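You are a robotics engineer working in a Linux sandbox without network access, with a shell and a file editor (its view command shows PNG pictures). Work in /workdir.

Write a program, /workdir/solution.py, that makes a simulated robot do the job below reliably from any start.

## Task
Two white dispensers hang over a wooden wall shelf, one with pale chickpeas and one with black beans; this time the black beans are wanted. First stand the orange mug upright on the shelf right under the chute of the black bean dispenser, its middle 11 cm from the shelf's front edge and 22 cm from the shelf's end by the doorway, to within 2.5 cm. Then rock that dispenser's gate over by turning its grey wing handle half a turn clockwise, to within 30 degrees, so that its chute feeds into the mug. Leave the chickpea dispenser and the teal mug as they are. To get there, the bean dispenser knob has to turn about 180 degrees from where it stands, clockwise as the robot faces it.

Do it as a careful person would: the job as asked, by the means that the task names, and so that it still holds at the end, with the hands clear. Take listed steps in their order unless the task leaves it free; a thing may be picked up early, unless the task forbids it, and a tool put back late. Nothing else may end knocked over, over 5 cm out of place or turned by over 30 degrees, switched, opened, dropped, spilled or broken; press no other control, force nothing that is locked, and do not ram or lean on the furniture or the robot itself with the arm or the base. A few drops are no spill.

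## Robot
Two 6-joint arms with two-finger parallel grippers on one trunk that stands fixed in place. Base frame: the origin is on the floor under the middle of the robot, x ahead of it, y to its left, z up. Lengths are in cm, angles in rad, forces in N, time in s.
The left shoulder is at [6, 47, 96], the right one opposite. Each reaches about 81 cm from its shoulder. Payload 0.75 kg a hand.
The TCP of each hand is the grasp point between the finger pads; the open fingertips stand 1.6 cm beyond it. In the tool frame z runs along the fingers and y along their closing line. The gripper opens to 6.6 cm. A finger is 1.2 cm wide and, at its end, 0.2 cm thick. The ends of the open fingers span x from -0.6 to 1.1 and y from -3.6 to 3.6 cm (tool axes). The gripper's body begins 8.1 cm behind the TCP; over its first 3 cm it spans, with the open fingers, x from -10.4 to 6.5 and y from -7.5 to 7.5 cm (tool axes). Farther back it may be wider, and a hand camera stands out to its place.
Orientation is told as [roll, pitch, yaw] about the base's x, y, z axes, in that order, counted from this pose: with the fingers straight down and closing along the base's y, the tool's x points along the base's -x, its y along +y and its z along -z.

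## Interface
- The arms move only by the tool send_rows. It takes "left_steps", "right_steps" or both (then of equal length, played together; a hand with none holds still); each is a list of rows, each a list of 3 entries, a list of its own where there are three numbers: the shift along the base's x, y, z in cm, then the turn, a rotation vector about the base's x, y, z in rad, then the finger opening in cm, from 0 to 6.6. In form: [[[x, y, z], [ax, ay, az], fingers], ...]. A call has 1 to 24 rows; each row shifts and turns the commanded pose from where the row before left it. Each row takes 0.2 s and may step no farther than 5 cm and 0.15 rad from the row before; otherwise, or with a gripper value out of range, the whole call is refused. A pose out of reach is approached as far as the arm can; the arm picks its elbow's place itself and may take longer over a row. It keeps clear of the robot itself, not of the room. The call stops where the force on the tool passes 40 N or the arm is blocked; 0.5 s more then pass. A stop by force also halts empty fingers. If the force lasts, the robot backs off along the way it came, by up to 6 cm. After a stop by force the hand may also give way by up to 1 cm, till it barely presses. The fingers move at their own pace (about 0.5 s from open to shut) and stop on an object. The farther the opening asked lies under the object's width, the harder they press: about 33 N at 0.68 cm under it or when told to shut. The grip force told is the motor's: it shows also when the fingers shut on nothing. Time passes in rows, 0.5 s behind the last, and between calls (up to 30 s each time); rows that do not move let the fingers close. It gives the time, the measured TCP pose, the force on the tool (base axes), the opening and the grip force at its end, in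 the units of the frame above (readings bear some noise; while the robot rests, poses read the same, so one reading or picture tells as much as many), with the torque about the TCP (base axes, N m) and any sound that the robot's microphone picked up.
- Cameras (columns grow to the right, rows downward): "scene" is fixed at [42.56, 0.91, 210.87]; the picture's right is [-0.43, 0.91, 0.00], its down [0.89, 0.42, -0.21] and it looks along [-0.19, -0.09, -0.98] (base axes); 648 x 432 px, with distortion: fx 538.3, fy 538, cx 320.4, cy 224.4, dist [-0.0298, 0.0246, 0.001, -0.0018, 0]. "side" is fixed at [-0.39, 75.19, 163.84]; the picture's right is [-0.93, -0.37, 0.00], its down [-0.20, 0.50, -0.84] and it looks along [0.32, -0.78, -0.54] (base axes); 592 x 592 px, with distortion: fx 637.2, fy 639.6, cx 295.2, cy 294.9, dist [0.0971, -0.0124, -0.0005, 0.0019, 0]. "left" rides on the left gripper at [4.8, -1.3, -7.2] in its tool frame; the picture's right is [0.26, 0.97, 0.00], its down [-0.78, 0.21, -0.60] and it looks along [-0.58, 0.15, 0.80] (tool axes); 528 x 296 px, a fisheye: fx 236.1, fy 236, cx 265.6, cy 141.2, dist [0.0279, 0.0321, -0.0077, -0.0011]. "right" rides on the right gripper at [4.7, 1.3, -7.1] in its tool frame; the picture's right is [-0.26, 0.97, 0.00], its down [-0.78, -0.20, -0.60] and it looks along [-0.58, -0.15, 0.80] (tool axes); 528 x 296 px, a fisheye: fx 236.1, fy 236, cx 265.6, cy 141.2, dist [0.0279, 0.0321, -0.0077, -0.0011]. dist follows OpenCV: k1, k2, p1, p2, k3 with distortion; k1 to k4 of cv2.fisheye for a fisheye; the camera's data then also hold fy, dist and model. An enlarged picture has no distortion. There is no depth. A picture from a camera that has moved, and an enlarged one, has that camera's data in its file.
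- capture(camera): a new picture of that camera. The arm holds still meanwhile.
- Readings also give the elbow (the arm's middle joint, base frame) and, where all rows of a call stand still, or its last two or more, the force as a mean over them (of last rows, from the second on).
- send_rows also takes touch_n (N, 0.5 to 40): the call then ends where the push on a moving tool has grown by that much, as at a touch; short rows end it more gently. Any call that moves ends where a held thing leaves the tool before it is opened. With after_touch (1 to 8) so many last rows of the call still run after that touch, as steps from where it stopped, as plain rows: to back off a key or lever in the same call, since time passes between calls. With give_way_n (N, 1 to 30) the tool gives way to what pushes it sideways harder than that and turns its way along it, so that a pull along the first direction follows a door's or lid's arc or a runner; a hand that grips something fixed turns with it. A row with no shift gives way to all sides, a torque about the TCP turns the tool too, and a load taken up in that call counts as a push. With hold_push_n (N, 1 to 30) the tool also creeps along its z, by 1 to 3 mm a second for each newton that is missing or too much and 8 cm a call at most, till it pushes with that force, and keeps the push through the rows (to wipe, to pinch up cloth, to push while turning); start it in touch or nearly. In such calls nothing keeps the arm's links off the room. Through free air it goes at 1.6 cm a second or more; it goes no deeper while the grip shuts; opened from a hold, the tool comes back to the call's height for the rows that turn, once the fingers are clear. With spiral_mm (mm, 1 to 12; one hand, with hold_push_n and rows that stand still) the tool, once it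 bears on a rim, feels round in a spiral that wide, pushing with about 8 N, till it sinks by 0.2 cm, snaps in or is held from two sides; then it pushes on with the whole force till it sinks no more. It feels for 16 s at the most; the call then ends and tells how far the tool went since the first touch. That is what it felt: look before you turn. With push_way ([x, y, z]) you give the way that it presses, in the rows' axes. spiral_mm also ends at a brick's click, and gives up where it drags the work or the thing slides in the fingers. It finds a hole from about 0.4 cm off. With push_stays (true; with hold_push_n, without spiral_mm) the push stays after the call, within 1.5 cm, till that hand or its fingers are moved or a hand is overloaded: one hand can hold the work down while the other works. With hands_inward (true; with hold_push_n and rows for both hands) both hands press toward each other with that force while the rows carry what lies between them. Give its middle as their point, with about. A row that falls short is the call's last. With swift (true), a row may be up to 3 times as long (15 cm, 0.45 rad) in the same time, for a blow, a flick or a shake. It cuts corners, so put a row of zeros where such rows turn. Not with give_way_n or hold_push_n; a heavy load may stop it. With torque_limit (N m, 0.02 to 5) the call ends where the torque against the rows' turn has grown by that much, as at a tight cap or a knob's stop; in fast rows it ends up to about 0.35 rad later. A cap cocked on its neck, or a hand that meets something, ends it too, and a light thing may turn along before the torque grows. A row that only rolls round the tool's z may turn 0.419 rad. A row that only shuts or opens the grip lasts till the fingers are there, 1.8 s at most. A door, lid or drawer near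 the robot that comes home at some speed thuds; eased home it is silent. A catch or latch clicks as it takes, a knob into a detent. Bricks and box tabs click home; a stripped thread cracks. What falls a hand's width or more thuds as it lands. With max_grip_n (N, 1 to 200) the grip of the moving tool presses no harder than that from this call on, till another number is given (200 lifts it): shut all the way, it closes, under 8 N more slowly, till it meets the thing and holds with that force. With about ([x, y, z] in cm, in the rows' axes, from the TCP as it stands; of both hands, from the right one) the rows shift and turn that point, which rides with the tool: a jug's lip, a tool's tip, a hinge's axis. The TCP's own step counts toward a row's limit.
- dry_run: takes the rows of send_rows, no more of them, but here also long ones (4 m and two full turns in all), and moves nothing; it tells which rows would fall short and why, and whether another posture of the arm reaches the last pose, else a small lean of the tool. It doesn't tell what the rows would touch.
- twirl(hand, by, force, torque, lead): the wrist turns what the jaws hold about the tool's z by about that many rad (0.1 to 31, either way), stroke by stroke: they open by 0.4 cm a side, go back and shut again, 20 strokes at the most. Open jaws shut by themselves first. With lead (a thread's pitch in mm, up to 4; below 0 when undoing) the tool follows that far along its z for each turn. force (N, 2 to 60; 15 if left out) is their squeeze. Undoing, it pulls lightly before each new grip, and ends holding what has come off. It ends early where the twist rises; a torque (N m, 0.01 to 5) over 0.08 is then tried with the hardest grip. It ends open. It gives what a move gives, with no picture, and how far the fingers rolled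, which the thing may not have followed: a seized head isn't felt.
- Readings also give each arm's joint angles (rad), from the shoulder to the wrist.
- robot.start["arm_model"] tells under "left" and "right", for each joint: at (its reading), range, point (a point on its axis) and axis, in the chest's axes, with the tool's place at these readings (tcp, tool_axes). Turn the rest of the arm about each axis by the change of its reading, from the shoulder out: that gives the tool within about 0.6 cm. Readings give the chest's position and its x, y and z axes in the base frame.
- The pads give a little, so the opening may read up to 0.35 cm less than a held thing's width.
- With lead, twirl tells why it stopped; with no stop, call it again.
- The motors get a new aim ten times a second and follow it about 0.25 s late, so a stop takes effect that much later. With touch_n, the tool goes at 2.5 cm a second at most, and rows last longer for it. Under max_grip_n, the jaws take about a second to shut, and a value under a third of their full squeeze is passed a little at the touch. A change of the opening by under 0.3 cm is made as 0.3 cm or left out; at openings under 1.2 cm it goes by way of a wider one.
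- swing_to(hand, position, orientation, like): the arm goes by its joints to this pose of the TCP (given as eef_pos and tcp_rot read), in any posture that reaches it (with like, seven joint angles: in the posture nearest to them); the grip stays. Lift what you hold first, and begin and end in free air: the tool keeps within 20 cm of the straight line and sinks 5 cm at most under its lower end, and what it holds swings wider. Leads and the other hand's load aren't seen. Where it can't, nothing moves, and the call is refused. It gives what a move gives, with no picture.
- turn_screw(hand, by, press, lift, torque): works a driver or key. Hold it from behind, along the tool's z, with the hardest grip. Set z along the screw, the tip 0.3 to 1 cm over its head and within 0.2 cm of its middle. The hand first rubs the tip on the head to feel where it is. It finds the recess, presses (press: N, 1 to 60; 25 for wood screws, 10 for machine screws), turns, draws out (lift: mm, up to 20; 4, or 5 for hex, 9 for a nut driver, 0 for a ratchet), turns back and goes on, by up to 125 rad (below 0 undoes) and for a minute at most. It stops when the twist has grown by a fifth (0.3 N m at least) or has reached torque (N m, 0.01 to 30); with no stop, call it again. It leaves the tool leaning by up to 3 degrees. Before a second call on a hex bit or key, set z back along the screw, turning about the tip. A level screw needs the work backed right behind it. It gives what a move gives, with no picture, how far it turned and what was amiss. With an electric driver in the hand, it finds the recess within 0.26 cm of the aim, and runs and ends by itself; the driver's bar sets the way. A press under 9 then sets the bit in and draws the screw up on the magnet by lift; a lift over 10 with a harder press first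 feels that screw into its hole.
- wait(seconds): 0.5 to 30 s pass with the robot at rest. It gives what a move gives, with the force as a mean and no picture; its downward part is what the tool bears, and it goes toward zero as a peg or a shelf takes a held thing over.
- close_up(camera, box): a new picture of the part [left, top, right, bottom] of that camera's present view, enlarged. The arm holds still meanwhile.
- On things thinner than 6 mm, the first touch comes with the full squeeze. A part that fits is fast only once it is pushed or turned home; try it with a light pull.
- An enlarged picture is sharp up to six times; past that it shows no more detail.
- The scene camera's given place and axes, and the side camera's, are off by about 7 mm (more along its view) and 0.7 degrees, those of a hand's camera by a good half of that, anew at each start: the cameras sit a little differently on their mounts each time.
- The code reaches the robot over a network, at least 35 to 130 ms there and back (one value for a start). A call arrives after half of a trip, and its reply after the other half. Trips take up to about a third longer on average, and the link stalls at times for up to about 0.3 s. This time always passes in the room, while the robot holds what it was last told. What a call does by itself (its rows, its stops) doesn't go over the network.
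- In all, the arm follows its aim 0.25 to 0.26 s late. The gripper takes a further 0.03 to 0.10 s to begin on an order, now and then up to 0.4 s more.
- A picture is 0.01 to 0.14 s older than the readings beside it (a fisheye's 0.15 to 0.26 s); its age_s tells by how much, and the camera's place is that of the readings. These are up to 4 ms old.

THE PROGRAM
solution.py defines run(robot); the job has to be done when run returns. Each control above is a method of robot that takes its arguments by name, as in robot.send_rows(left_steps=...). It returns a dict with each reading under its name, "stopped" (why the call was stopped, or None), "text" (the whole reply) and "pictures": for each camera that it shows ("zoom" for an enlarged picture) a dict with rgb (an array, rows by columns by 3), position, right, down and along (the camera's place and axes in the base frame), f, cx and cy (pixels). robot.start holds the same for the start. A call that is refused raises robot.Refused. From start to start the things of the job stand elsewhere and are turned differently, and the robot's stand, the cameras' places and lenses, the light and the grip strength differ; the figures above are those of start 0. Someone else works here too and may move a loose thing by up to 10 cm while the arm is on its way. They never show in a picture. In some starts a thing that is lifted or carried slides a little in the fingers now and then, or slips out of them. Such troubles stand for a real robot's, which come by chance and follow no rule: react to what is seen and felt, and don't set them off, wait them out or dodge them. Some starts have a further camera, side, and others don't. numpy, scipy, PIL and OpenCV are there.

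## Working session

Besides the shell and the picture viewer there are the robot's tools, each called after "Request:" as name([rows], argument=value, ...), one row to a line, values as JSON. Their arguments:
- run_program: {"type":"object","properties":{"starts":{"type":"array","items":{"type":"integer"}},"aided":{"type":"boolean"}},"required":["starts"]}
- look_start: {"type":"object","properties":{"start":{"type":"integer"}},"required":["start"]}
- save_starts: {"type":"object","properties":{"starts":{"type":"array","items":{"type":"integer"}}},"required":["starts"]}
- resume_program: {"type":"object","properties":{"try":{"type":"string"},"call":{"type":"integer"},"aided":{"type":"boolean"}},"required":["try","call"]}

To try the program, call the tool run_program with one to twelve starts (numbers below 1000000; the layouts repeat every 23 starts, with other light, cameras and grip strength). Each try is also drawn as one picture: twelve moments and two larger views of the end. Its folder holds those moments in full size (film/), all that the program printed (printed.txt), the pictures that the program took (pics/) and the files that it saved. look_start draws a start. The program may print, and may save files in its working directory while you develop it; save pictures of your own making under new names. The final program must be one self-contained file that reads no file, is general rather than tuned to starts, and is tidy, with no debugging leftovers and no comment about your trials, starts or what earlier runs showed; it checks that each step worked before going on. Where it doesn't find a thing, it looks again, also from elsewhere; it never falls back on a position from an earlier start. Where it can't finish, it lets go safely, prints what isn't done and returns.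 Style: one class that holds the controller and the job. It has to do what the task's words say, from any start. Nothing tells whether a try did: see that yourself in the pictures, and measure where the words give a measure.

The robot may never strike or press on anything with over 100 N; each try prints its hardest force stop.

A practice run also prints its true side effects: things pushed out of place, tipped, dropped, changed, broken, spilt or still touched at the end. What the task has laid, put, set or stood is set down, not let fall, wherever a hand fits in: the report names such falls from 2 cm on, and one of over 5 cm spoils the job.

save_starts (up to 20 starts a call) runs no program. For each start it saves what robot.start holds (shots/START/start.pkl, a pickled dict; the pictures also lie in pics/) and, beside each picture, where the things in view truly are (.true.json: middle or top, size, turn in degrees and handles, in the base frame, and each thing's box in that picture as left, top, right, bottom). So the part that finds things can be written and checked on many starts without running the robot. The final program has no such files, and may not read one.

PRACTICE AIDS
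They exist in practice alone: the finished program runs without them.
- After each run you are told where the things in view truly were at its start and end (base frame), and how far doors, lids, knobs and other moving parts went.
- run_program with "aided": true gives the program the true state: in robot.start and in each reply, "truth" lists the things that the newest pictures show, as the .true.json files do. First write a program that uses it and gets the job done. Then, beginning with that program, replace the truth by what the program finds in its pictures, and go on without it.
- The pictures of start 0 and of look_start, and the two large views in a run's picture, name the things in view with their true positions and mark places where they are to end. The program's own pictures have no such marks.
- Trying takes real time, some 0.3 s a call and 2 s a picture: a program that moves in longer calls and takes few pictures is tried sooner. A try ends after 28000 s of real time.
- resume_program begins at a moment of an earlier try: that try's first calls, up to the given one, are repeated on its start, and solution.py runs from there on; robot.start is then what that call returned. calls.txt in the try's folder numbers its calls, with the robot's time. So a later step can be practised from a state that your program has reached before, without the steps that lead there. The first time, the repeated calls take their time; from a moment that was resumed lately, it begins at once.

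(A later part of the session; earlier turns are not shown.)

View /workdir/v/scene_a.png

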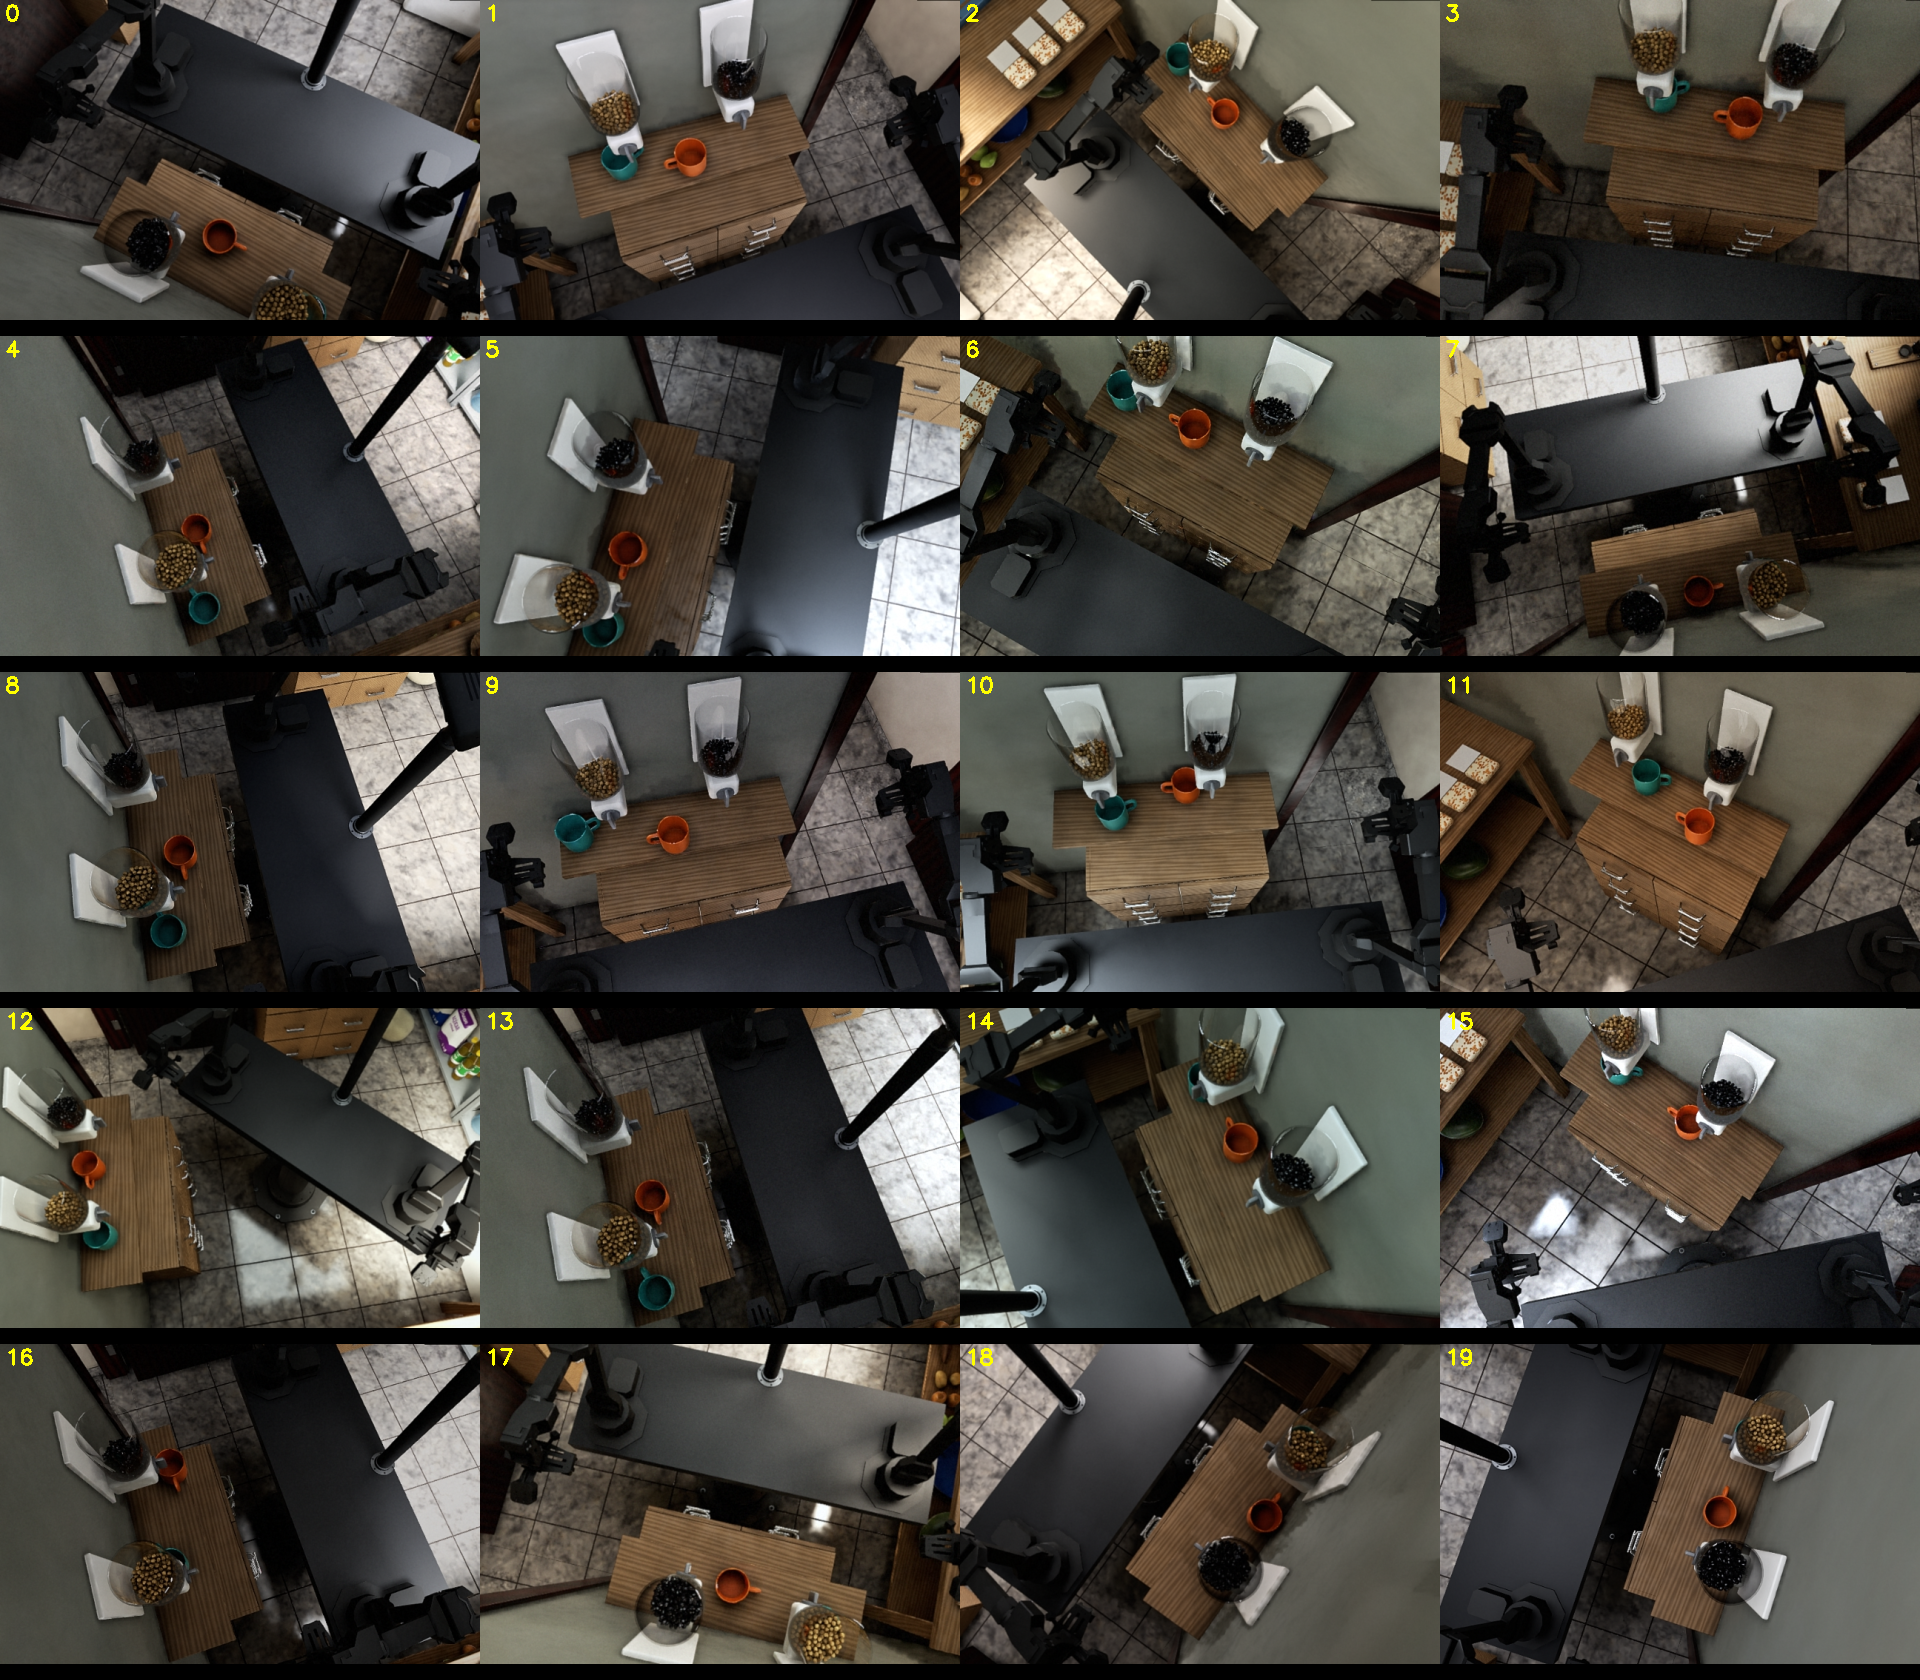

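View /workdir/v/side_a.png

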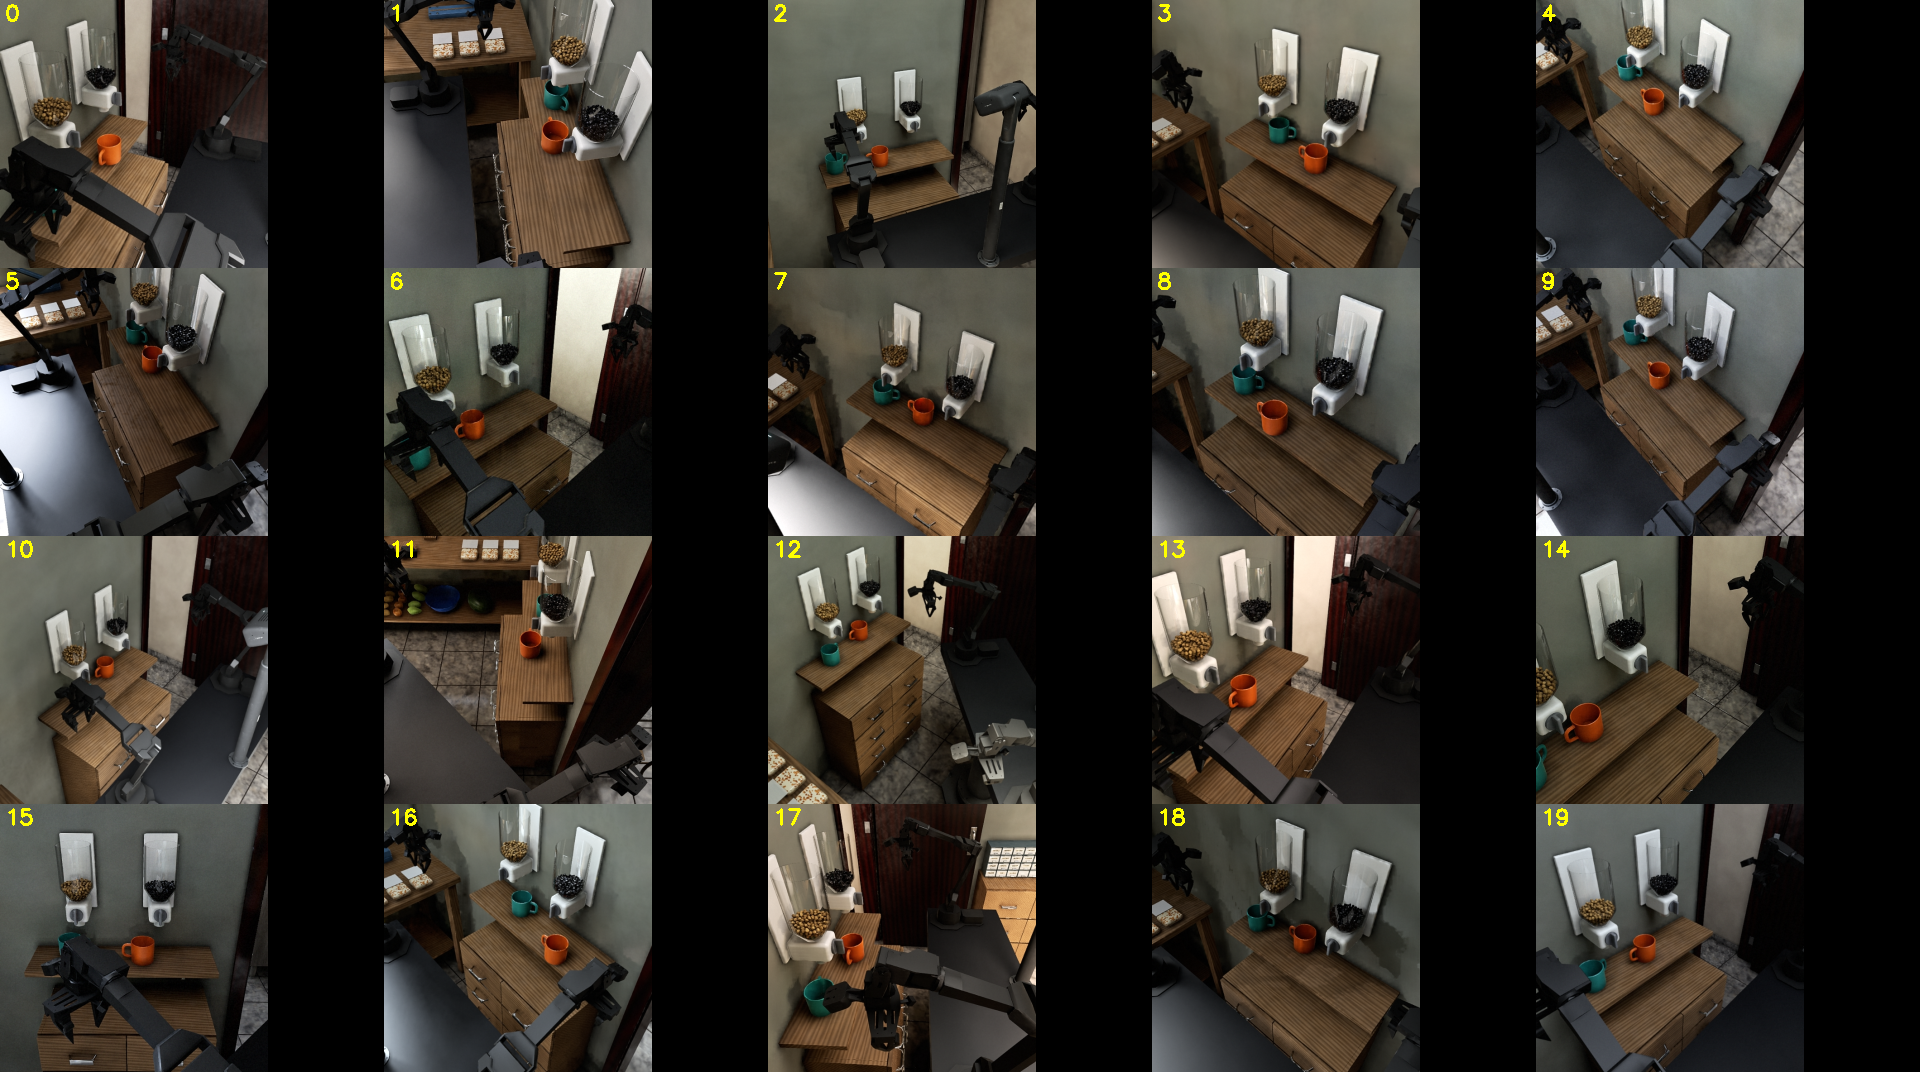

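View /workdir/runs/002_start1/pics/000_side.png

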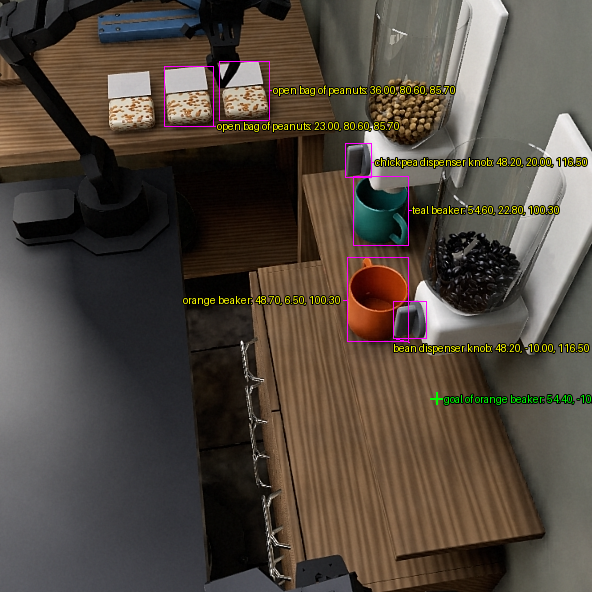

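```bash
cd /workdir; cat > lib.py <<'E'
import numpy as np, cv2, pickle, json, glob
from scipy.spatial.transform import Rotation as Rot
def proj(p,P):
    P=np.asarray(P,float); R=np.array([p['right'],p['down'],p['along']],float)
    q=(P-np.array(p['position']))@R.T
    fy=p.get('fy',p['f']); d=p.get('dist'); m=p.get('model')
    if m=='fisheye':
        r=np.hypot(q[...,0],q[...,1]); t=np.arctan2(r,q[...,2]); t2=t*t
        k=t*(1+d[0]*t2+d[1]*t2**2+d[2]*t2**3+d[3]*t2**4)/np.maximum(r,1e-9)
        x,y=q[...,0]*k,q[...,1]*k
    else:
        x,y=q[...,0]/q[...,2],q[...,1]/q[...,2]
        if d is not None:
            r2=x*x+y*y;k=1+d[0]*r2+d[1]*r2*r2+d[4]*r2**3
            x,y=x*k+2*d[2]*x*y+d[3]*(r2+2*x*x),y*k+d[2]*(r2+2*y*y)+2*d[3]*x*y
    return np.stack([p['f']*x+p['cx'],fy*y+p['cy']],-1)
def load(s): return pickle.load(open(f'/workdir/shots/{s}/start.pkl','rb'))
def truth(s):
    th={}
    for f in glob.glob(f'/workdir/shots/{s}/pics/*.true.json'):
        for t in json.load(open(f))['things']: th.setdefault(t['name'],t)
    return th
def frame(s):
    k=truth(s)['bean dispenser knob']; a=np.array(k['axis']); yaw=np.arctan2(a[1],a[0])
    R=Rot.from_euler('z',yaw).as_matrix()
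    return np.array(k['pivot'])+R@[5,0,-20.5],R
E
cat > solution.py <<'E'
import sys,pickle,numpy as np
def proj(p,P):
    R=np.array([p['right'],p['down'],p['along']]);q=(np.array(P)-p['position'])@R.T
    return np.array([p['f']*q[0]/q[2]+p['cx'],p['f']*q[1]/q[2]+p['cy']]),p['f']/q[2]
def run(robot):
    st=robot.start
    th={t['name']:t for t in st['truth']}
    k=th['bean dispenser knob']; a=np.array(k['axis'])
    out=[]
    for cam in ['side','scene']:
        p=st['pictures'][cam]
        for P,r in [(np.array(k['pivot'])+a*4+[0,0,1],11),(th['orange beaker']['centre'],10),(st['right_eef_pos']+np.array([0,0,8]),16),(st['left_eef_pos']+np.array([0,0,8]),16)]:
            c,s=proj(p,P); h,w=p['rgb'].shape[:2]
            if not(0<c[0]<w and 0<c[1]<h): continue
            box=[int(max(0,c[0]-r*s)),int(max(0,c[1]-r*s)),int(min(w,c[0]+r*s)),int(min(h,c[1]+r*s))]
            z=robot.close_up(camera=cam,box=box)
            q=z['pictures']['zoom']
            print(cam,box,{a:(b if a!='rgb' else b.shape) for a,b in q.items()})
            out.append(q)
    print(z['text'])
    pickle.dump(out,open('zooms.pkl','wb'))
E
```

```text
(no output)
```

Request:
run_program(starts=[15,17,0], aided=true)

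```text
start 15: the program ran to its end; ended at 0 s after 6 calls; force stops 0; side effects: none; picture: runs/004_start15/film.png
truly, at the start (base frame, cm): orange beaker middle [63.3, -2.6, 100.3], turned 45.0 degrees; bean dispenser knob middle [55.3, -5.8, 116.5], turned to 0.0 degrees (shut 0.0, open 360.0)
truly, at the end (base frame, cm): orange beaker middle [63.3, -2.6, 100.3], turned 45.0 degrees; bean dispenser knob middle [55.3, -5.8, 116.5], turned to 0.0 degrees (shut 0.0, open 360.0)
truly, parts that move: bean dispenser knob turns from 0 (shut) to 360 (open) degrees: 0 at the start, 0 to 0 on the way, 0 at the end
side [285, 162, 416, 294] {'position': array([-18.59,  79.34, 168.92]), 'right': array([-0.6989, -0.7153,  0.    ]), 'down': array([-0.3425,  0.3347, -0.8779]), 'along': array([ 0.6279, -0.6135, -0.4789]), 'f': 3451.1, 'cx': 47.0, 'cy': 595.8, 'age_s': 0.126, 'rgb': (592, 592, 3)}
side [246, 265, 359, 378] {'position': array([-18.59,  79.34, 168.92]), 'right': array([-0.6989, -0.7153,  0.    ]), 'down': array([-0.3425,  0.3347, -0.8779]), 'along': array([ 0.6279, -0.6135, -0.4789]), 'f': 4006.8, 'cx': 257.9, 'cy': 157.1, 'age_s': 0.063, 'rgb': (592, 592, 3)}
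side [9, 253, 349, 592] {'position': array([-18.59,  79.34, 168.92]), 'right': array([-0.6989, -0.7153,  0.    ]), 'down': array([-0.3425,  0.3347, -0.8779]), 'along': array([ 0.6279, -0.6135, -0.4789]), 'f': 1343.8, 'cx': 497.4, 'cy': 76.0, 'age_s': 0.067, 'rgb': (592, 592, 3)}
scene [319, 85, 433, 199] {'position': array([ 30.45,   7.44, 224.53]), 'right': array([-0.2033, -0.9791,  0.    ]), 'down': array([-0.9692,  0.2012, -0.1424]), 'along': array([ 0.1394, -0.0289, -0.9898]), 'f': 2180.1, 'cx': 111.3, 'cy': 532.8, 'age_s': 0.094, 'rgb': (436, 648, 3)}
scene [289, 107, 379, 196] {'position': array([ 30.45,   7.44, 224.53]), 'right': array([-0.2033, -0.9791,  0.    ]), 'down': array([-0.9692,  0.2012, -0.1424]), 'along': array([ 0.1394, -0.0289, -0.9898]), 'f': 2798.1, 'cx': 257.2, 'cy': 574.9, 'age_s': 0.088, 'rgb': (436, 648, 3)}
scene [2, 263, 188, 432] {'position': array([ 30.45,   7.44, 224.53]), 'right': array([-0.2033, -0.9791,  0.    ]), 'down': array([-0.9692,  0.2012, -0.1424]), 'along': array([ 0.1394, -0.0289, -0.9898]), 'f': 1470.6, 'cx': 866.4, 'cy': -99.2, 'age_s': 0.081, 'rgb': (436, 648, 3)}
2.57 times; it has an f, cx and cy of its own

start 17: the program ran to its end; ended at 1 s after 7 calls; force stops 0; side effects: none; picture: runs/004_start17/film.png
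truly, at the start (base frame, cm): orange beaker middle [49.6, 3.6, 100.3], turned 90.0 degrees; dispenser shelf top [52.4, 4.0, 96.0], turned 90.0 degrees; bean dispenser knob middle [48.2, -10.0, 116.5], turned to 0.0 degrees (shut 0.0, open 360.0); chickpea dispenser knob middle [48.2, 20.0, 116.5], turned to 0.0 degrees (shut 0.0, open 360.0); teal beaker middle [54.6, 25.1, 100.3], turned -70.0 degrees; open bag of peanuts middle [36.0, 80.6, 85.7], turned 0.0 degrees; open bag of peanuts middle [23.0, 80.6, 85.7], turned 0.0 degrees
truly, at the end (base frame, cm): orange beaker middle [49.6, 3.6, 100.3], turned 90.0 degrees; dispenser shelf top [52.4, 4.0, 96.0], turned 90.0 degrees; bean dispenser knob middle [48.2, -10.0, 116.5], turned to 0.0 degrees (shut 0.0, open 360.0); chickpea dispenser knob middle [48.2, 20.0, 116.5], turned to 0.0 degrees (shut 0.0, open 360.0); teal beaker middle [54.6, 25.1, 100.3], turned -70.0 degrees; open bag of peanuts middle [36.0, 80.6, 85.7], turned 0.0 degrees; open bag of peanuts middle [23.0, 80.6, 85.7], turned 0.0 degrees
truly, parts that move: bean dispenser knob turns from 0 (shut) to 360 (open) degrees: 0 at the start, 0 to 0 on the way, 0 at the end; chickpea dispenser knob turns from 0 (shut) to 360 (open) degrees: 0 at the start, 0 to 0 on the way, 0 at the end
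side [108, 145, 229, 266] {'position': array([ 24.83,  77.9 , 165.95]), 'right': array([-0.9979, -0.0644,  0.    ]), 'down': array([-0.0392,  0.6075, -0.7934]), 'along': array([ 0.0511, -0.7917, -0.6087]), 'f': 2747.3, 'cx': 917.2, 'cy': 732.7, 'age_s': 0.09, 'rgb': (592, 592, 3)}
side [128, 272, 240, 383] {'position': array([ 24.83,  77.9 , 165.95]), 'right': array([-0.9979, -0.0644,  0.    ]), 'down': array([-0.0392,  0.6075, -0.7934]), 'along': array([ 0.0511, -0.7917, -0.6087]), 'f': 2964.3, 'cx': 885.6, 'cy': 123.1, 'age_s': 0.088, 'rgb': (592, 592, 3)}
side [236, 33, 379, 176] {'position': array([ 24.83,  77.9 , 165.95]), 'right': array([-0.9979, -0.0644,  0.    ]), 'down': array([-0.0392,  0.6075, -0.7934]), 'along': array([ 0.0511, -0.7917, -0.6087]), 'f': 2315.2, 'cx': 245.4, 'cy': 1073.5, 'age_s': 0.075, 'rgb': (592, 592, 3)}
side [83, 277, 436, 592] {'position': array([ 24.83,  77.9 , 165.95]), 'right': array([-0.9979, -0.0644,  0.    ]), 'down': array([-0.0392,  0.6075, -0.7934]), 'along': array([ 0.0511, -0.7917, -0.6087]), 'f': 941.2, 'cx': 355.3, 'cy': 99.6, 'age_s': 0.072, 'rgb': (592, 592, 3)}
scene [207, 272, 337, 402] {'position': array([ 44.25,  -3.73, 209.93]), 'right': array([-0.2256,  0.9742,  0.    ]), 'down': array([ 0.9663,  0.2238, -0.1273]), 'along': array([-0.124 , -0.0287, -0.9919]), 'f': 1786.1, 'cx': 485.7, 'cy': -159.4, 'age_s': 0.095, 'rgb': (436, 648, 3)}
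scene [300, 277, 399, 376] {'position': array([ 44.25,  -3.73, 209.93]), 'right': array([-0.2256,  0.9742,  0.    ]), 'down': array([ 0.9663,  0.2238, -0.1273]), 'along': array([-0.124 , -0.0287, -0.9919]), 'f': 2344.9, 'cx': 195.5, 'cy': -231.2, 'age_s': 0.082, 'rgb': (436, 648, 3)}
scene [0, 52, 181, 245] {'position': array([ 44.25,  -3.73, 209.93]), 'right': array([-0.2256,  0.9742,  0.    ]), 'down': array([ 0.9663,  0.2238, -0.1273]), 'along': array([-0.124 , -0.0287, -0.9919]), 'f': 1198.2, 'cx': 757.4, 'cy': 390.1, 'age_s': 0.069, 'rgb': (436, 648, 3)}
2.24 times; it has an f, cx and cy of its own

start 0: the program ran to its end; ended at 1 s after 8 calls; force stops 0; side effects: none; picture: runs/004_start0/film.png
truly, at the start (base frame, cm): orange beaker middle [41.6, -2.2, 100.3], turned 90.0 degrees; dispenser shelf top [47.4, -1.0, 96.0], turned 90.0 degrees; bean dispenser knob middle [43.2, -15.0, 116.5], turned to 0.0 degrees (shut 0.0, open 360.0); teal beaker middle [49.6, 23.4, 100.3], turned -70.0 degrees; chickpea dispenser knob middle [43.2, 15.0, 116.5], turned to 0.0 degrees (shut 0.0, open 360.0); open bag of peanuts middle [31.0, 75.6, 85.7], turned 0.0 degrees; open bag of peanuts middle [18.0, 75.6, 85.7], turned 0.0 degrees
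truly, at the end (base frame, cm): orange beaker middle [41.6, -2.2, 100.3], turned 90.0 degrees; dispenser shelf top [47.4, -1.0, 96.0], turned 90.0 degrees; bean dispenser knob middle [43.2, -15.0, 116.5], turned to 0.0 degrees (shut 0.0, open 360.0); teal beaker middle [49.6, 23.4, 100.3], turned -70.0 degrees; chickpea dispenser knob middle [43.2, 15.0, 116.5], turned to 0.0 degrees (shut 0.0, open 360.0); open bag of peanuts middle [31.0, 75.6, 85.7], turned 0.0 degrees; open bag of peanuts middle [18.0, 75.6, 85.7], turned 0.0 degrees
truly, parts that move: bean dispenser knob turns from 0 (shut) to 360 (open) degrees: 0 at the start, 0 to 0 on the way, 0 at the end; chickpea dispenser knob turns from 0 (shut) to 360 (open) degrees: 0 at the start, 0 to 0 on the way, 0 at the end
side [165, 141, 292, 267] {'position': array([ -0.39,  75.19, 163.84]), 'right': array([-0.9273, -0.3743,  0.    ]), 'down': array([-0.2014,  0.4989, -0.8429]), 'along': array([ 0.3155, -0.7817, -0.538 ]), 'f': 2980.0, 'cx': 606.9, 'cy': 717.1, 'age_s': 0.13, 'rgb': (592, 592, 3)}
side [177, 274, 295, 392] {'position': array([ -0.39,  75.19, 163.84]), 'right': array([-0.9273, -0.3743,  0.    ]), 'down': array([-0.2014,  0.4989, -0.8429]), 'along': array([ 0.3155, -0.7817, -0.538 ]), 'f': 3206.3, 'cx': 593.1, 'cy': 105.4, 'age_s': 0.131, 'rgb': (592, 592, 3)}
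side [302, 46, 463, 207] {'position': array([ -0.39,  75.19, 163.84]), 'right': array([-0.9273, -0.3743,  0.    ]), 'down': array([-0.2014,  0.4989, -0.8429]), 'along': array([ 0.3155, -0.7817, -0.538 ]), 'f': 2363.4, 'cx': -24.4, 'cy': 909.9, 'age_s': 0.131, 'rgb': (592, 592, 3)}
side [0, 265, 275, 592] {'position': array([ -0.39,  75.19, 163.84]), 'right': array([-0.9273, -0.3743,  0.    ]), 'down': array([-0.2014,  0.4989, -0.8429]), 'along': array([ 0.3155, -0.7817, -0.538 ]), 'f': 1177.9, 'cx': 542.5, 'cy': 54.9, 'age_s': 0.121, 'rgb': (592, 592, 3)}
scene [156, 265, 285, 394] {'position': array([ 42.56,   0.91, 210.87]), 'right': array([-0.4255,  0.905 ,  0.    ]), 'down': array([ 0.8851,  0.4162, -0.2082]), 'along': array([-0.1884, -0.0886, -0.9781]), 'f': 1813.8, 'cx': 661.1, 'cy': -137.0, 'age_s': 0.14, 'rgb': (436, 648, 3)}
scene [258, 278, 358, 377] {'position': array([ 42.56,   0.91, 210.87]), 'right': array([-0.4255,  0.905 ,  0.    ]), 'down': array([ 0.8851,  0.4162, -0.2082]), 'along': array([-0.1884, -0.0886, -0.9781]), 'f': 2363.0, 'cx': 378.0, 'cy': -235.3, 'age_s': 0.117, 'rgb': (436, 648, 3)}
scene [3, 54, 190, 242] {'position': array([ 42.56,   0.91, 210.87]), 'right': array([-0.4255,  0.905 ,  0.    ]), 'down': array([ 0.8851,  0.4162, -0.2082]), 'along': array([-0.1884, -0.0886, -0.9781]), 'f': 1239.3, 'cx': 777.4, 'cy': 395.8, 'age_s': 0.14, 'rgb': (436, 648, 3)}
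scene [520, 290, 648, 432] {'position': array([ 42.56,   0.91, 210.87]), 'right': array([-0.4255,  0.905 ,  0.    ]), 'down': array([ 0.8851,  0.4162, -0.2082]), 'along': array([-0.1884, -0.0886, -0.9781]), 'f': 1634.4, 'cx': -377.4, 'cy': -200.1, 'age_s': 0.141, 'rgb': (436, 648, 3)}
3.04 times; it has an f, cx and cy of its own
```

```bash
cd /workdir; ls runs/004_start15 runs/004_start15/pics | head -40; cat runs/004_start15/calls.txt; python3 -c "
import pickle,numpy as np,cv2
Z={s:pickle.load(open(f'runs/004_start{s}/zooms.pkl','rb')) for s in (15,17,0)}
g=lambda s,i:Z[s][i]['rgb'][:,:,::-1]
im=np.vstack([np.hstack([g(15,0),g(17,0),g(0,0)]),np.hstack([g(15,1),g(17,2),g(0,2)])])
im=(255*(im/255.)**0.7).astype(np.uint8)
cv2.imwrite('v/a.png',im)"
```

```text
runs/004_start15:
calls.txt
film
film.png
pics
printed.txt
solution.py
zooms.pkl

runs/004_start15/pics:
000_left.json
000_left.png
000_right.json
000_right.png
000_scene.json
000_scene.png
000_side.json
000_side.png
001_zoom.json
001_zoom.png
002_zoom.json
002_zoom.png
003_zoom.json
003_zoom.png
004_zoom.json
004_zoom.png
005_zoom.json
005_zoom.png
006_zoom.json
006_zoom.png
1 0.1 s close_up
2 0.1 s close_up
3 0.2 s close_up
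4 0.3 s close_up
5 0.3 s close_up
6 0.4 s close_up
```

View /workdir/v/a.png

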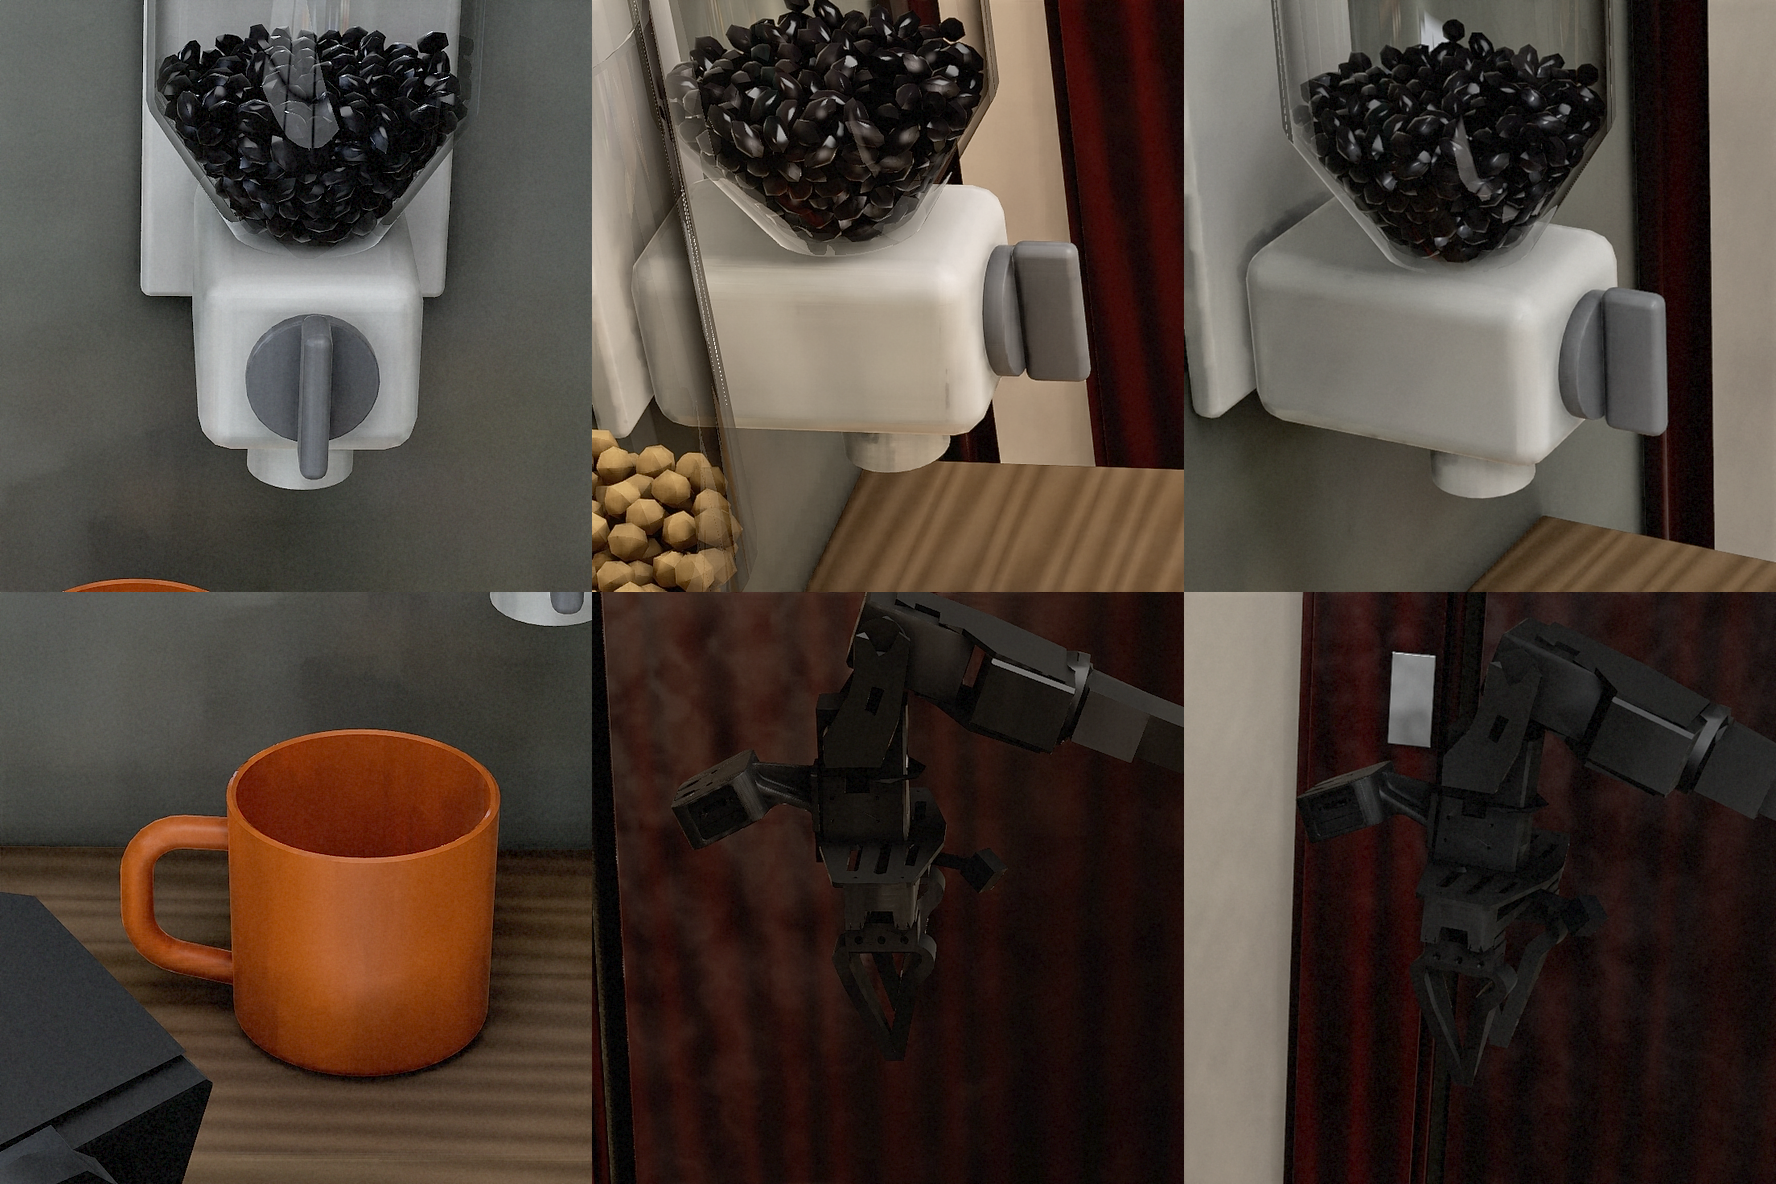

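```bash
cd /workdir; cat > wire.py <<'E'
from lib import *
def box(u0,u1,v0,v1,z0,z1):
    L=[]
    for a in (0,1):
        for b in (0,1):
            L.append(np.linspace([u0,(v0,v1)[a],(z0,z1)[b]],[u1,(v0,v1)[a],(z0,z1)[b]],20))
            L.append(np.linspace([(u0,u1)[a],v0,(z0,z1)[b]],[(u0,u1)[a],v1,(z0,z1)[b]],20))
            L.append(np.linspace([(u0,u1)[a],(v0,v1)[b],z0],[(u0,u1)[a],(v0,v1)[b],z1],20))
    return L
t=np.linspace(0,2*np.pi,50)
def cz(u,v,z,r): return [np.c_[u+r*np.cos(t),v+r*np.sin(t),z+0*t]]
def cu(u,v,z,r): return [np.c_[u+0*t,v+r*np.cos(t),z+r*np.sin(t)]]
def model():
    L=[]
    for v in (0,30):
        L+=box(-5,7.5,v-4,v+4,17,24)+cu(-5,v,20.5,2.4)+cu(-5.9,v,20.5,2.4)+box(-8.1,-5.9,v-.55,v+.55,17.9,23.1)+cz(0,v,14,1.9)
        L+=box(7.5,9,v-6,v+6,17,50)+cz(0.5,v,29,6)+cz(0.5,v,45,6)
    L+=box(-11,7,-22,50,-2,0)
    return L
def draw(p,o,R,L,off=(0,0),sc=1,g=0.7):
    im=(255*(p['rgb'][:,:,::-1]/255.)**g).astype(np.uint8)
    im=cv2.resize(im,None,fx=sc,fy=sc,interpolation=cv2.INTER_CUBIC)
    for l in L:
        q=(proj(p,o+l@R.T)+off+.5)*sc-.5
        cv2.polylines(im,[np.round(np.clip(q,-5000,5000)*8).astype(np.int32)],False,(0,255,0),1,cv2.LINE_AA,3)
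    return im
E
cat > ba.py <<'E'
from wire import *
from scipy.optimize import least_squares
Z={s:pickle.load(open(f'runs/004_start{s}/zooms.pkl','rb')) for s in (15,17,0)}
ims=[]
for s,px,P in [(15,(313,378),(-5.9,0,20.5)),(17,(1078-592,308),(-8.1,.55,20.5)),(0,(1661-1184,364),(-8.1,.55,20.5))]:
    o,R=frame(s);p=Z[s][0]
    off=np.array(px)-proj(p,o+R@P);print(off)
    ims.append(draw(p,o,R,model(),off))
cv2.imwrite('v/a.png',np.hstack(ims))
E
python3 ba.py
```

```text
[8.10291567 2.04167241]
[  1.33772185 -23.00069682]
[10.11286993  9.20553742]
```

View /workdir/v/a.png

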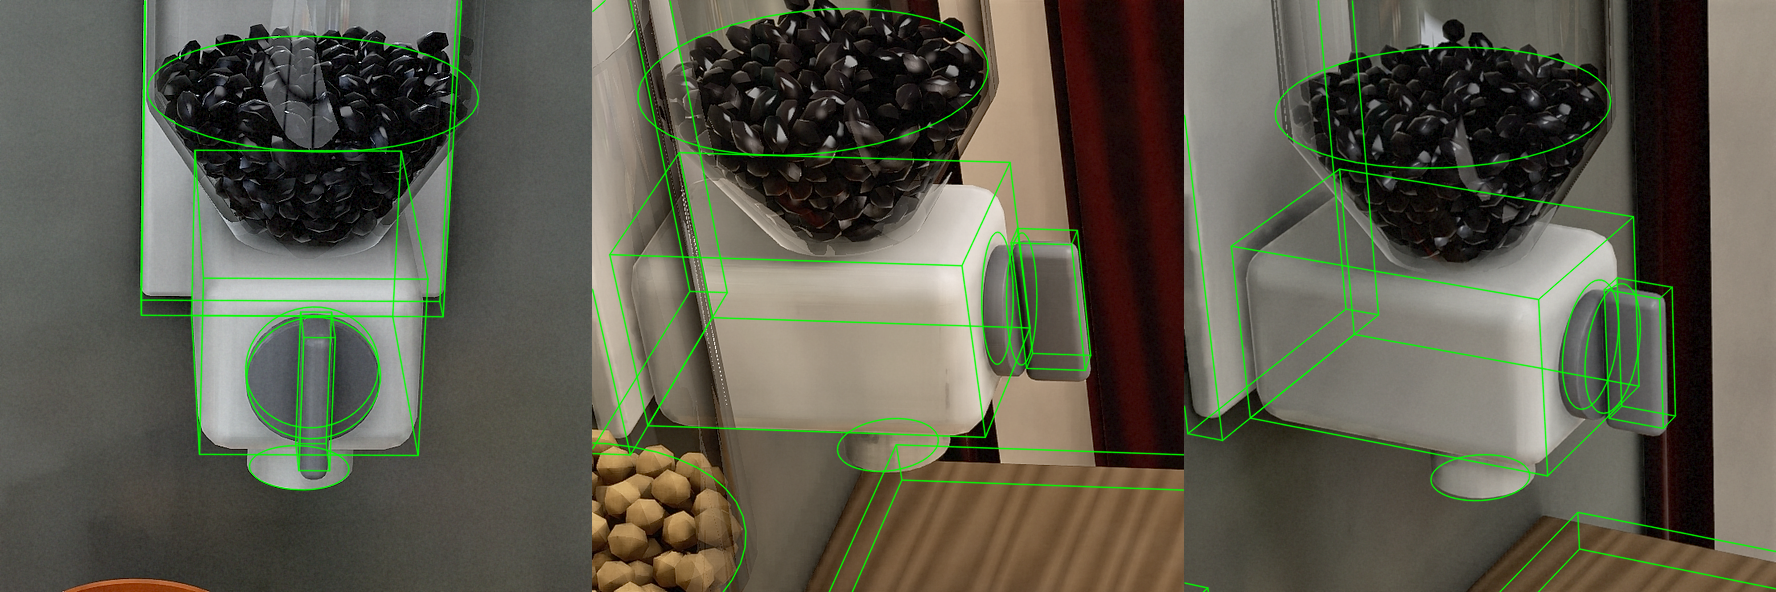

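```bash
cd /workdir; cat > base.py <<'E'
import pickle
import numpy as np
from scipy.spatial.transform import Rotation as Rot
DOWN = np.diag([-1., 1., -1.])
def rz(a): return Rot.from_euler('z', a).as_matrix()
def ry(a): return Rot.from_euler('y', a).as_matrix()
def rx(a): return Rot.from_euler('x', a).as_matrix()
def proj(p,P):
    R=np.array([p['right'],p['down'],p['along']]);q=(np.array(P)-p['position'])@R.T
    return np.array([p['f']*q[0]/q[2]+p['cx'],p['f']*q[1]/q[2]+p['cy']]),p['f']/q[2]
def tool(az,th,flip):
    return rz(az)@ry(-th)@DOWN@(rz(np.pi) if flip else np.eye(3))
def ik(hand,p,R):
    sg=1 if hand=='right' else -1
    S=np.array([6,-47*sg,96.]);W=p-20*R[:,2]-S
    a=np.arctan2(W[1],W[0]);r=np.hypot(W[0],W[1]);D=np.hypot(r,W[2])
    L1,L2=30.594,30.0
    if D>L1+L2: return []
    up=np.arctan2(W[2],r)+np.arccos((L1*L1+D*D-L2*L2)/(2*L1*D))
    fo=np.arctan2(W[2],r)-np.arccos((L2*L2+D*D-L1*L1)/(2*L2*D))
    q1=np.pi/2-up-0.1964;q3=-fo-q1+np.pi/2
    M=(rz(a)@ry(-fo)).T@R@(ry(-np.pi/2)@DOWN).T
    e=Rot.from_matrix(M).as_euler('XYX')
    w=lambda x:(x+np.pi)%(2*np.pi)-np.pi
    return [np.array([a*sg,q1,0,q3,sg*w(e[0]+k*np.pi),e[1]*(1-2*k),sg*w(e[2]+k*np.pi)]) for k in (0,1)]
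class B:
    def __init__(s,robot):
        s.r=robot;s.last=robot.start;s.log=[];s.grip={'left':6.6,'right':6.6}
    def pose(s,h): return np.array(s.last[h+'_eef_pos']),Rot.from_euler('xyz',s.last[h+'_tcp_rot']).as_matrix()@DOWN
    def show(s,h,tag=''):
        r=s.last;print(tag,'t',r['time'],r['stopped'],r[h+'_eef_pos'],r[h+'_tcp_rot'],'F',r[h+'_contact_force'],'w',r[h+'_grip_width'],r[h+'_grasp_force'],'q',r[h+'_joint angles'])
    def rows(s,h,rows,**k):
        for i in range(0,len(rows),24):
            s.last=s.r.send_rows(**{h+'_steps':rows[i:i+24]},**k)
            if s.last['stopped']: print('STOP',s.last['stopped']);break
    def rel(s,h,d,rv=(0,0,0),step=3,**k):
        d=np.array(d,float);rv=np.array(rv,float)
        n=int(max(1,np.ceil(np.linalg.norm(d)/step),np.ceil(np.linalg.norm(rv)/.14)))
        s.rows(h,[[(d/n).tolist(),(rv/n).tolist(),s.grip[h]]]*n,**k)
    def move(s,h,p,R,step=3,**k):
        p0,R0=s.pose(h);s.rel(h,p-p0,Rot.from_matrix(R@R0.T).as_rotvec(),step,**k);s.err(h,p,R)
    def err(s,h,p,R):
        p1,R1=s.pose(h);print('   err',np.round(p1-p,2),np.round(np.degrees(Rot.from_matrix(R1@R.T).as_rotvec()),1),'F',s.last[h+'_contact_force'])
    def swing(s,h,p,R,like=None):
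        k={} if like is None else {'like':[float(x) for x in like]}
        s.last=s.r.swing_to(hand=h,position=list(map(float,p)),orientation=Rot.from_matrix(R@DOWN.T).as_euler('xyz').tolist(),**k);s.err(h,p,R)
    def fingers(s,h,w,**k):
        s.grip[h]=w;s.rows(h,[[[0,0,0],[0,0,0],w]],**k)
    def snap(s,cam,tag=''):
        r=s.r.capture(camera=cam);s.log.append((tag,r['pictures'][cam],{k:v for k,v in s.last.items() if k!='pictures'},r.get('truth')));return r['pictures'][cam]
    def zoom(s,cam,P,r,tag=''):
        p=s.r.start['pictures'][cam];c,k=proj(p,P);h,w=p['rgb'].shape[:2]
        box=[int(max(0,c[0]-r*k)),int(max(0,c[1]-r*k)),int(min(w,c[0]+r*k)),int(min(h,c[1]+r*k))]
        z=s.r.close_up(camera=cam,box=box);s.log.append((tag,z['pictures']['zoom'],{k:v for k,v in s.last.items() if k!='pictures'},z.get('truth')))
    def save(s): pickle.dump(s.log,open('log.pkl','wb'))
E
cat > e1.py <<'E'
def run(robot):
    b=B(robot);h='left'
    print(ik(h,*b.pose(h)))
    cam=robot.start['pictures']['side']
    P=np.array([38,25,128.])
    v=P-cam['position'];v/=np.linalg.norm(v)
    z=np.cross(v,[0,0,1]);z/=np.linalg.norm(z); z=-z if z[1]>0 else z
    z=np.cross(v,np.cross(z,v))
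    dn=np.cross(v,z); dn=dn if dn[2]<0 else -dn
    z=dn
    for y in (v,np.cross(v,z)):
        R=np.c_[np.cross(y,z),y,z]
        if y is v: pass
        sol=[ik(h,P,R),ik(h,P,R@rz(np.pi))];print(np.round(sol,2))
        try: b.swing(h,P,R)
        except robot.Refused as e: print(e);b.swing(h,P,R@rz(np.pi))
        b.show(h);print(b.last['text'][-300:])
        p,R=b.pose(h)
        for w in (0,6.6):
            b.fingers(h,w);b.show(h)
            b.zoom('side',p-R[:,2]*9,13)
            b.snap(h)
    for d in ([0,0,0],[1,0,0],[1,0,0],[-1,0,0],[0,0,1],[0,0,-1],[0,1,0],[0,-1,0],[0,.3,0],[0,.3,0]):
        b.rel(h,d);b.show(h,str(d))
    print(b.last.keys())
    b.save()
E
cat base.py e1.py > solution.py
```

```text
(no output)
```

Request:
run_program(starts=[15], aided=true)

```text
start 15: the program crashed; ended at 0 s after 2 calls; force stops 0; side effects: none; picture: runs/005_start15/film.png
truly, at the start (base frame, cm): orange beaker middle [63.3, -2.6, 100.3], turned 45.0 degrees; bean dispenser knob middle [55.3, -5.8, 116.5], turned to 0.0 degrees (shut 0.0, open 360.0)
truly, at the end (base frame, cm): orange beaker middle [63.3, -2.6, 100.3], turned 45.0 degrees; bean dispenser knob middle [55.3, -5.8, 116.5], turned to 0.0 degrees (shut 0.0, open 360.0)
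truly, parts that move: bean dispenser knob turns from 0 (shut) to 360 (open) degrees: 0 at the start, 0 to 0 on the way, 0 at the end
[array([ 8.39054783e-04, -3.36674410e-01,  0.00000000e+00,  1.58434458e+00,
       -2.12274862e-03,  1.90091947e+00, -1.84902923e-03]), array([ 8.39054783e-04, -3.36674410e-01,  0.00000000e+00,  1.58434458e+00,
        3.13946990e+00, -1.90091947e+00,  3.13974362e+00])]
[]
it found no way there; nothing moved
Traceback (most recent call last):
  File "solution.py", line 70, in run
    try: b.swing(h,P,R)
         ~~~~~~~^^^^^^^
  File "solution.py", line 46, in swing
    s.last=s.r.swing_to(hand=h,position=list(map(float,p)),orientation=Rot.from_matrix(R@DOWN.T).as_euler('xyz').tolist(),**k);s.err(h,p,R)
           ~~~~~~~~~~~~^^^^^^^^^^^^^^^^^^^^^^^^^^^^^^^^^^^^^^^^^^^^^^^^^^^^^^^^^^^^^^^^^^^^^^^^^^^^^^^^^^^^^^^^^^^^^^^^^^^^^^^
Refused: it found no way there; nothing moved

During handling of the above exception, another exception occurred:

Traceback (most recent call last):
  File "solution.py", line 71, in run
    except robot.Refused as e: print(e);b.swing(h,P,R@rz(np.pi))
                                        ~~~~~~~^^^^^^^^^^^^^^^^^
  File "solution.py", line 46, in swing
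    s.last=s.r.swing_to(hand=h,position=list(map(float,p)),orientation=Rot.from_matrix(R@DOWN.T).as_euler('xyz').tolist(),**k);s.err(h,p,R)
           ~~~~~~~~~~~~^^^^^^^^^^^^^^^^^^^^^^^^^^^^^^^^^^^^^^^^^^^^^^^^^^^^^^^^^^^^^^^^^^^^^^^^^^^^^^^^^^^^^^^^^^^^^^^^^^^^^^^
Refused: it found no way there; nothing moved
```

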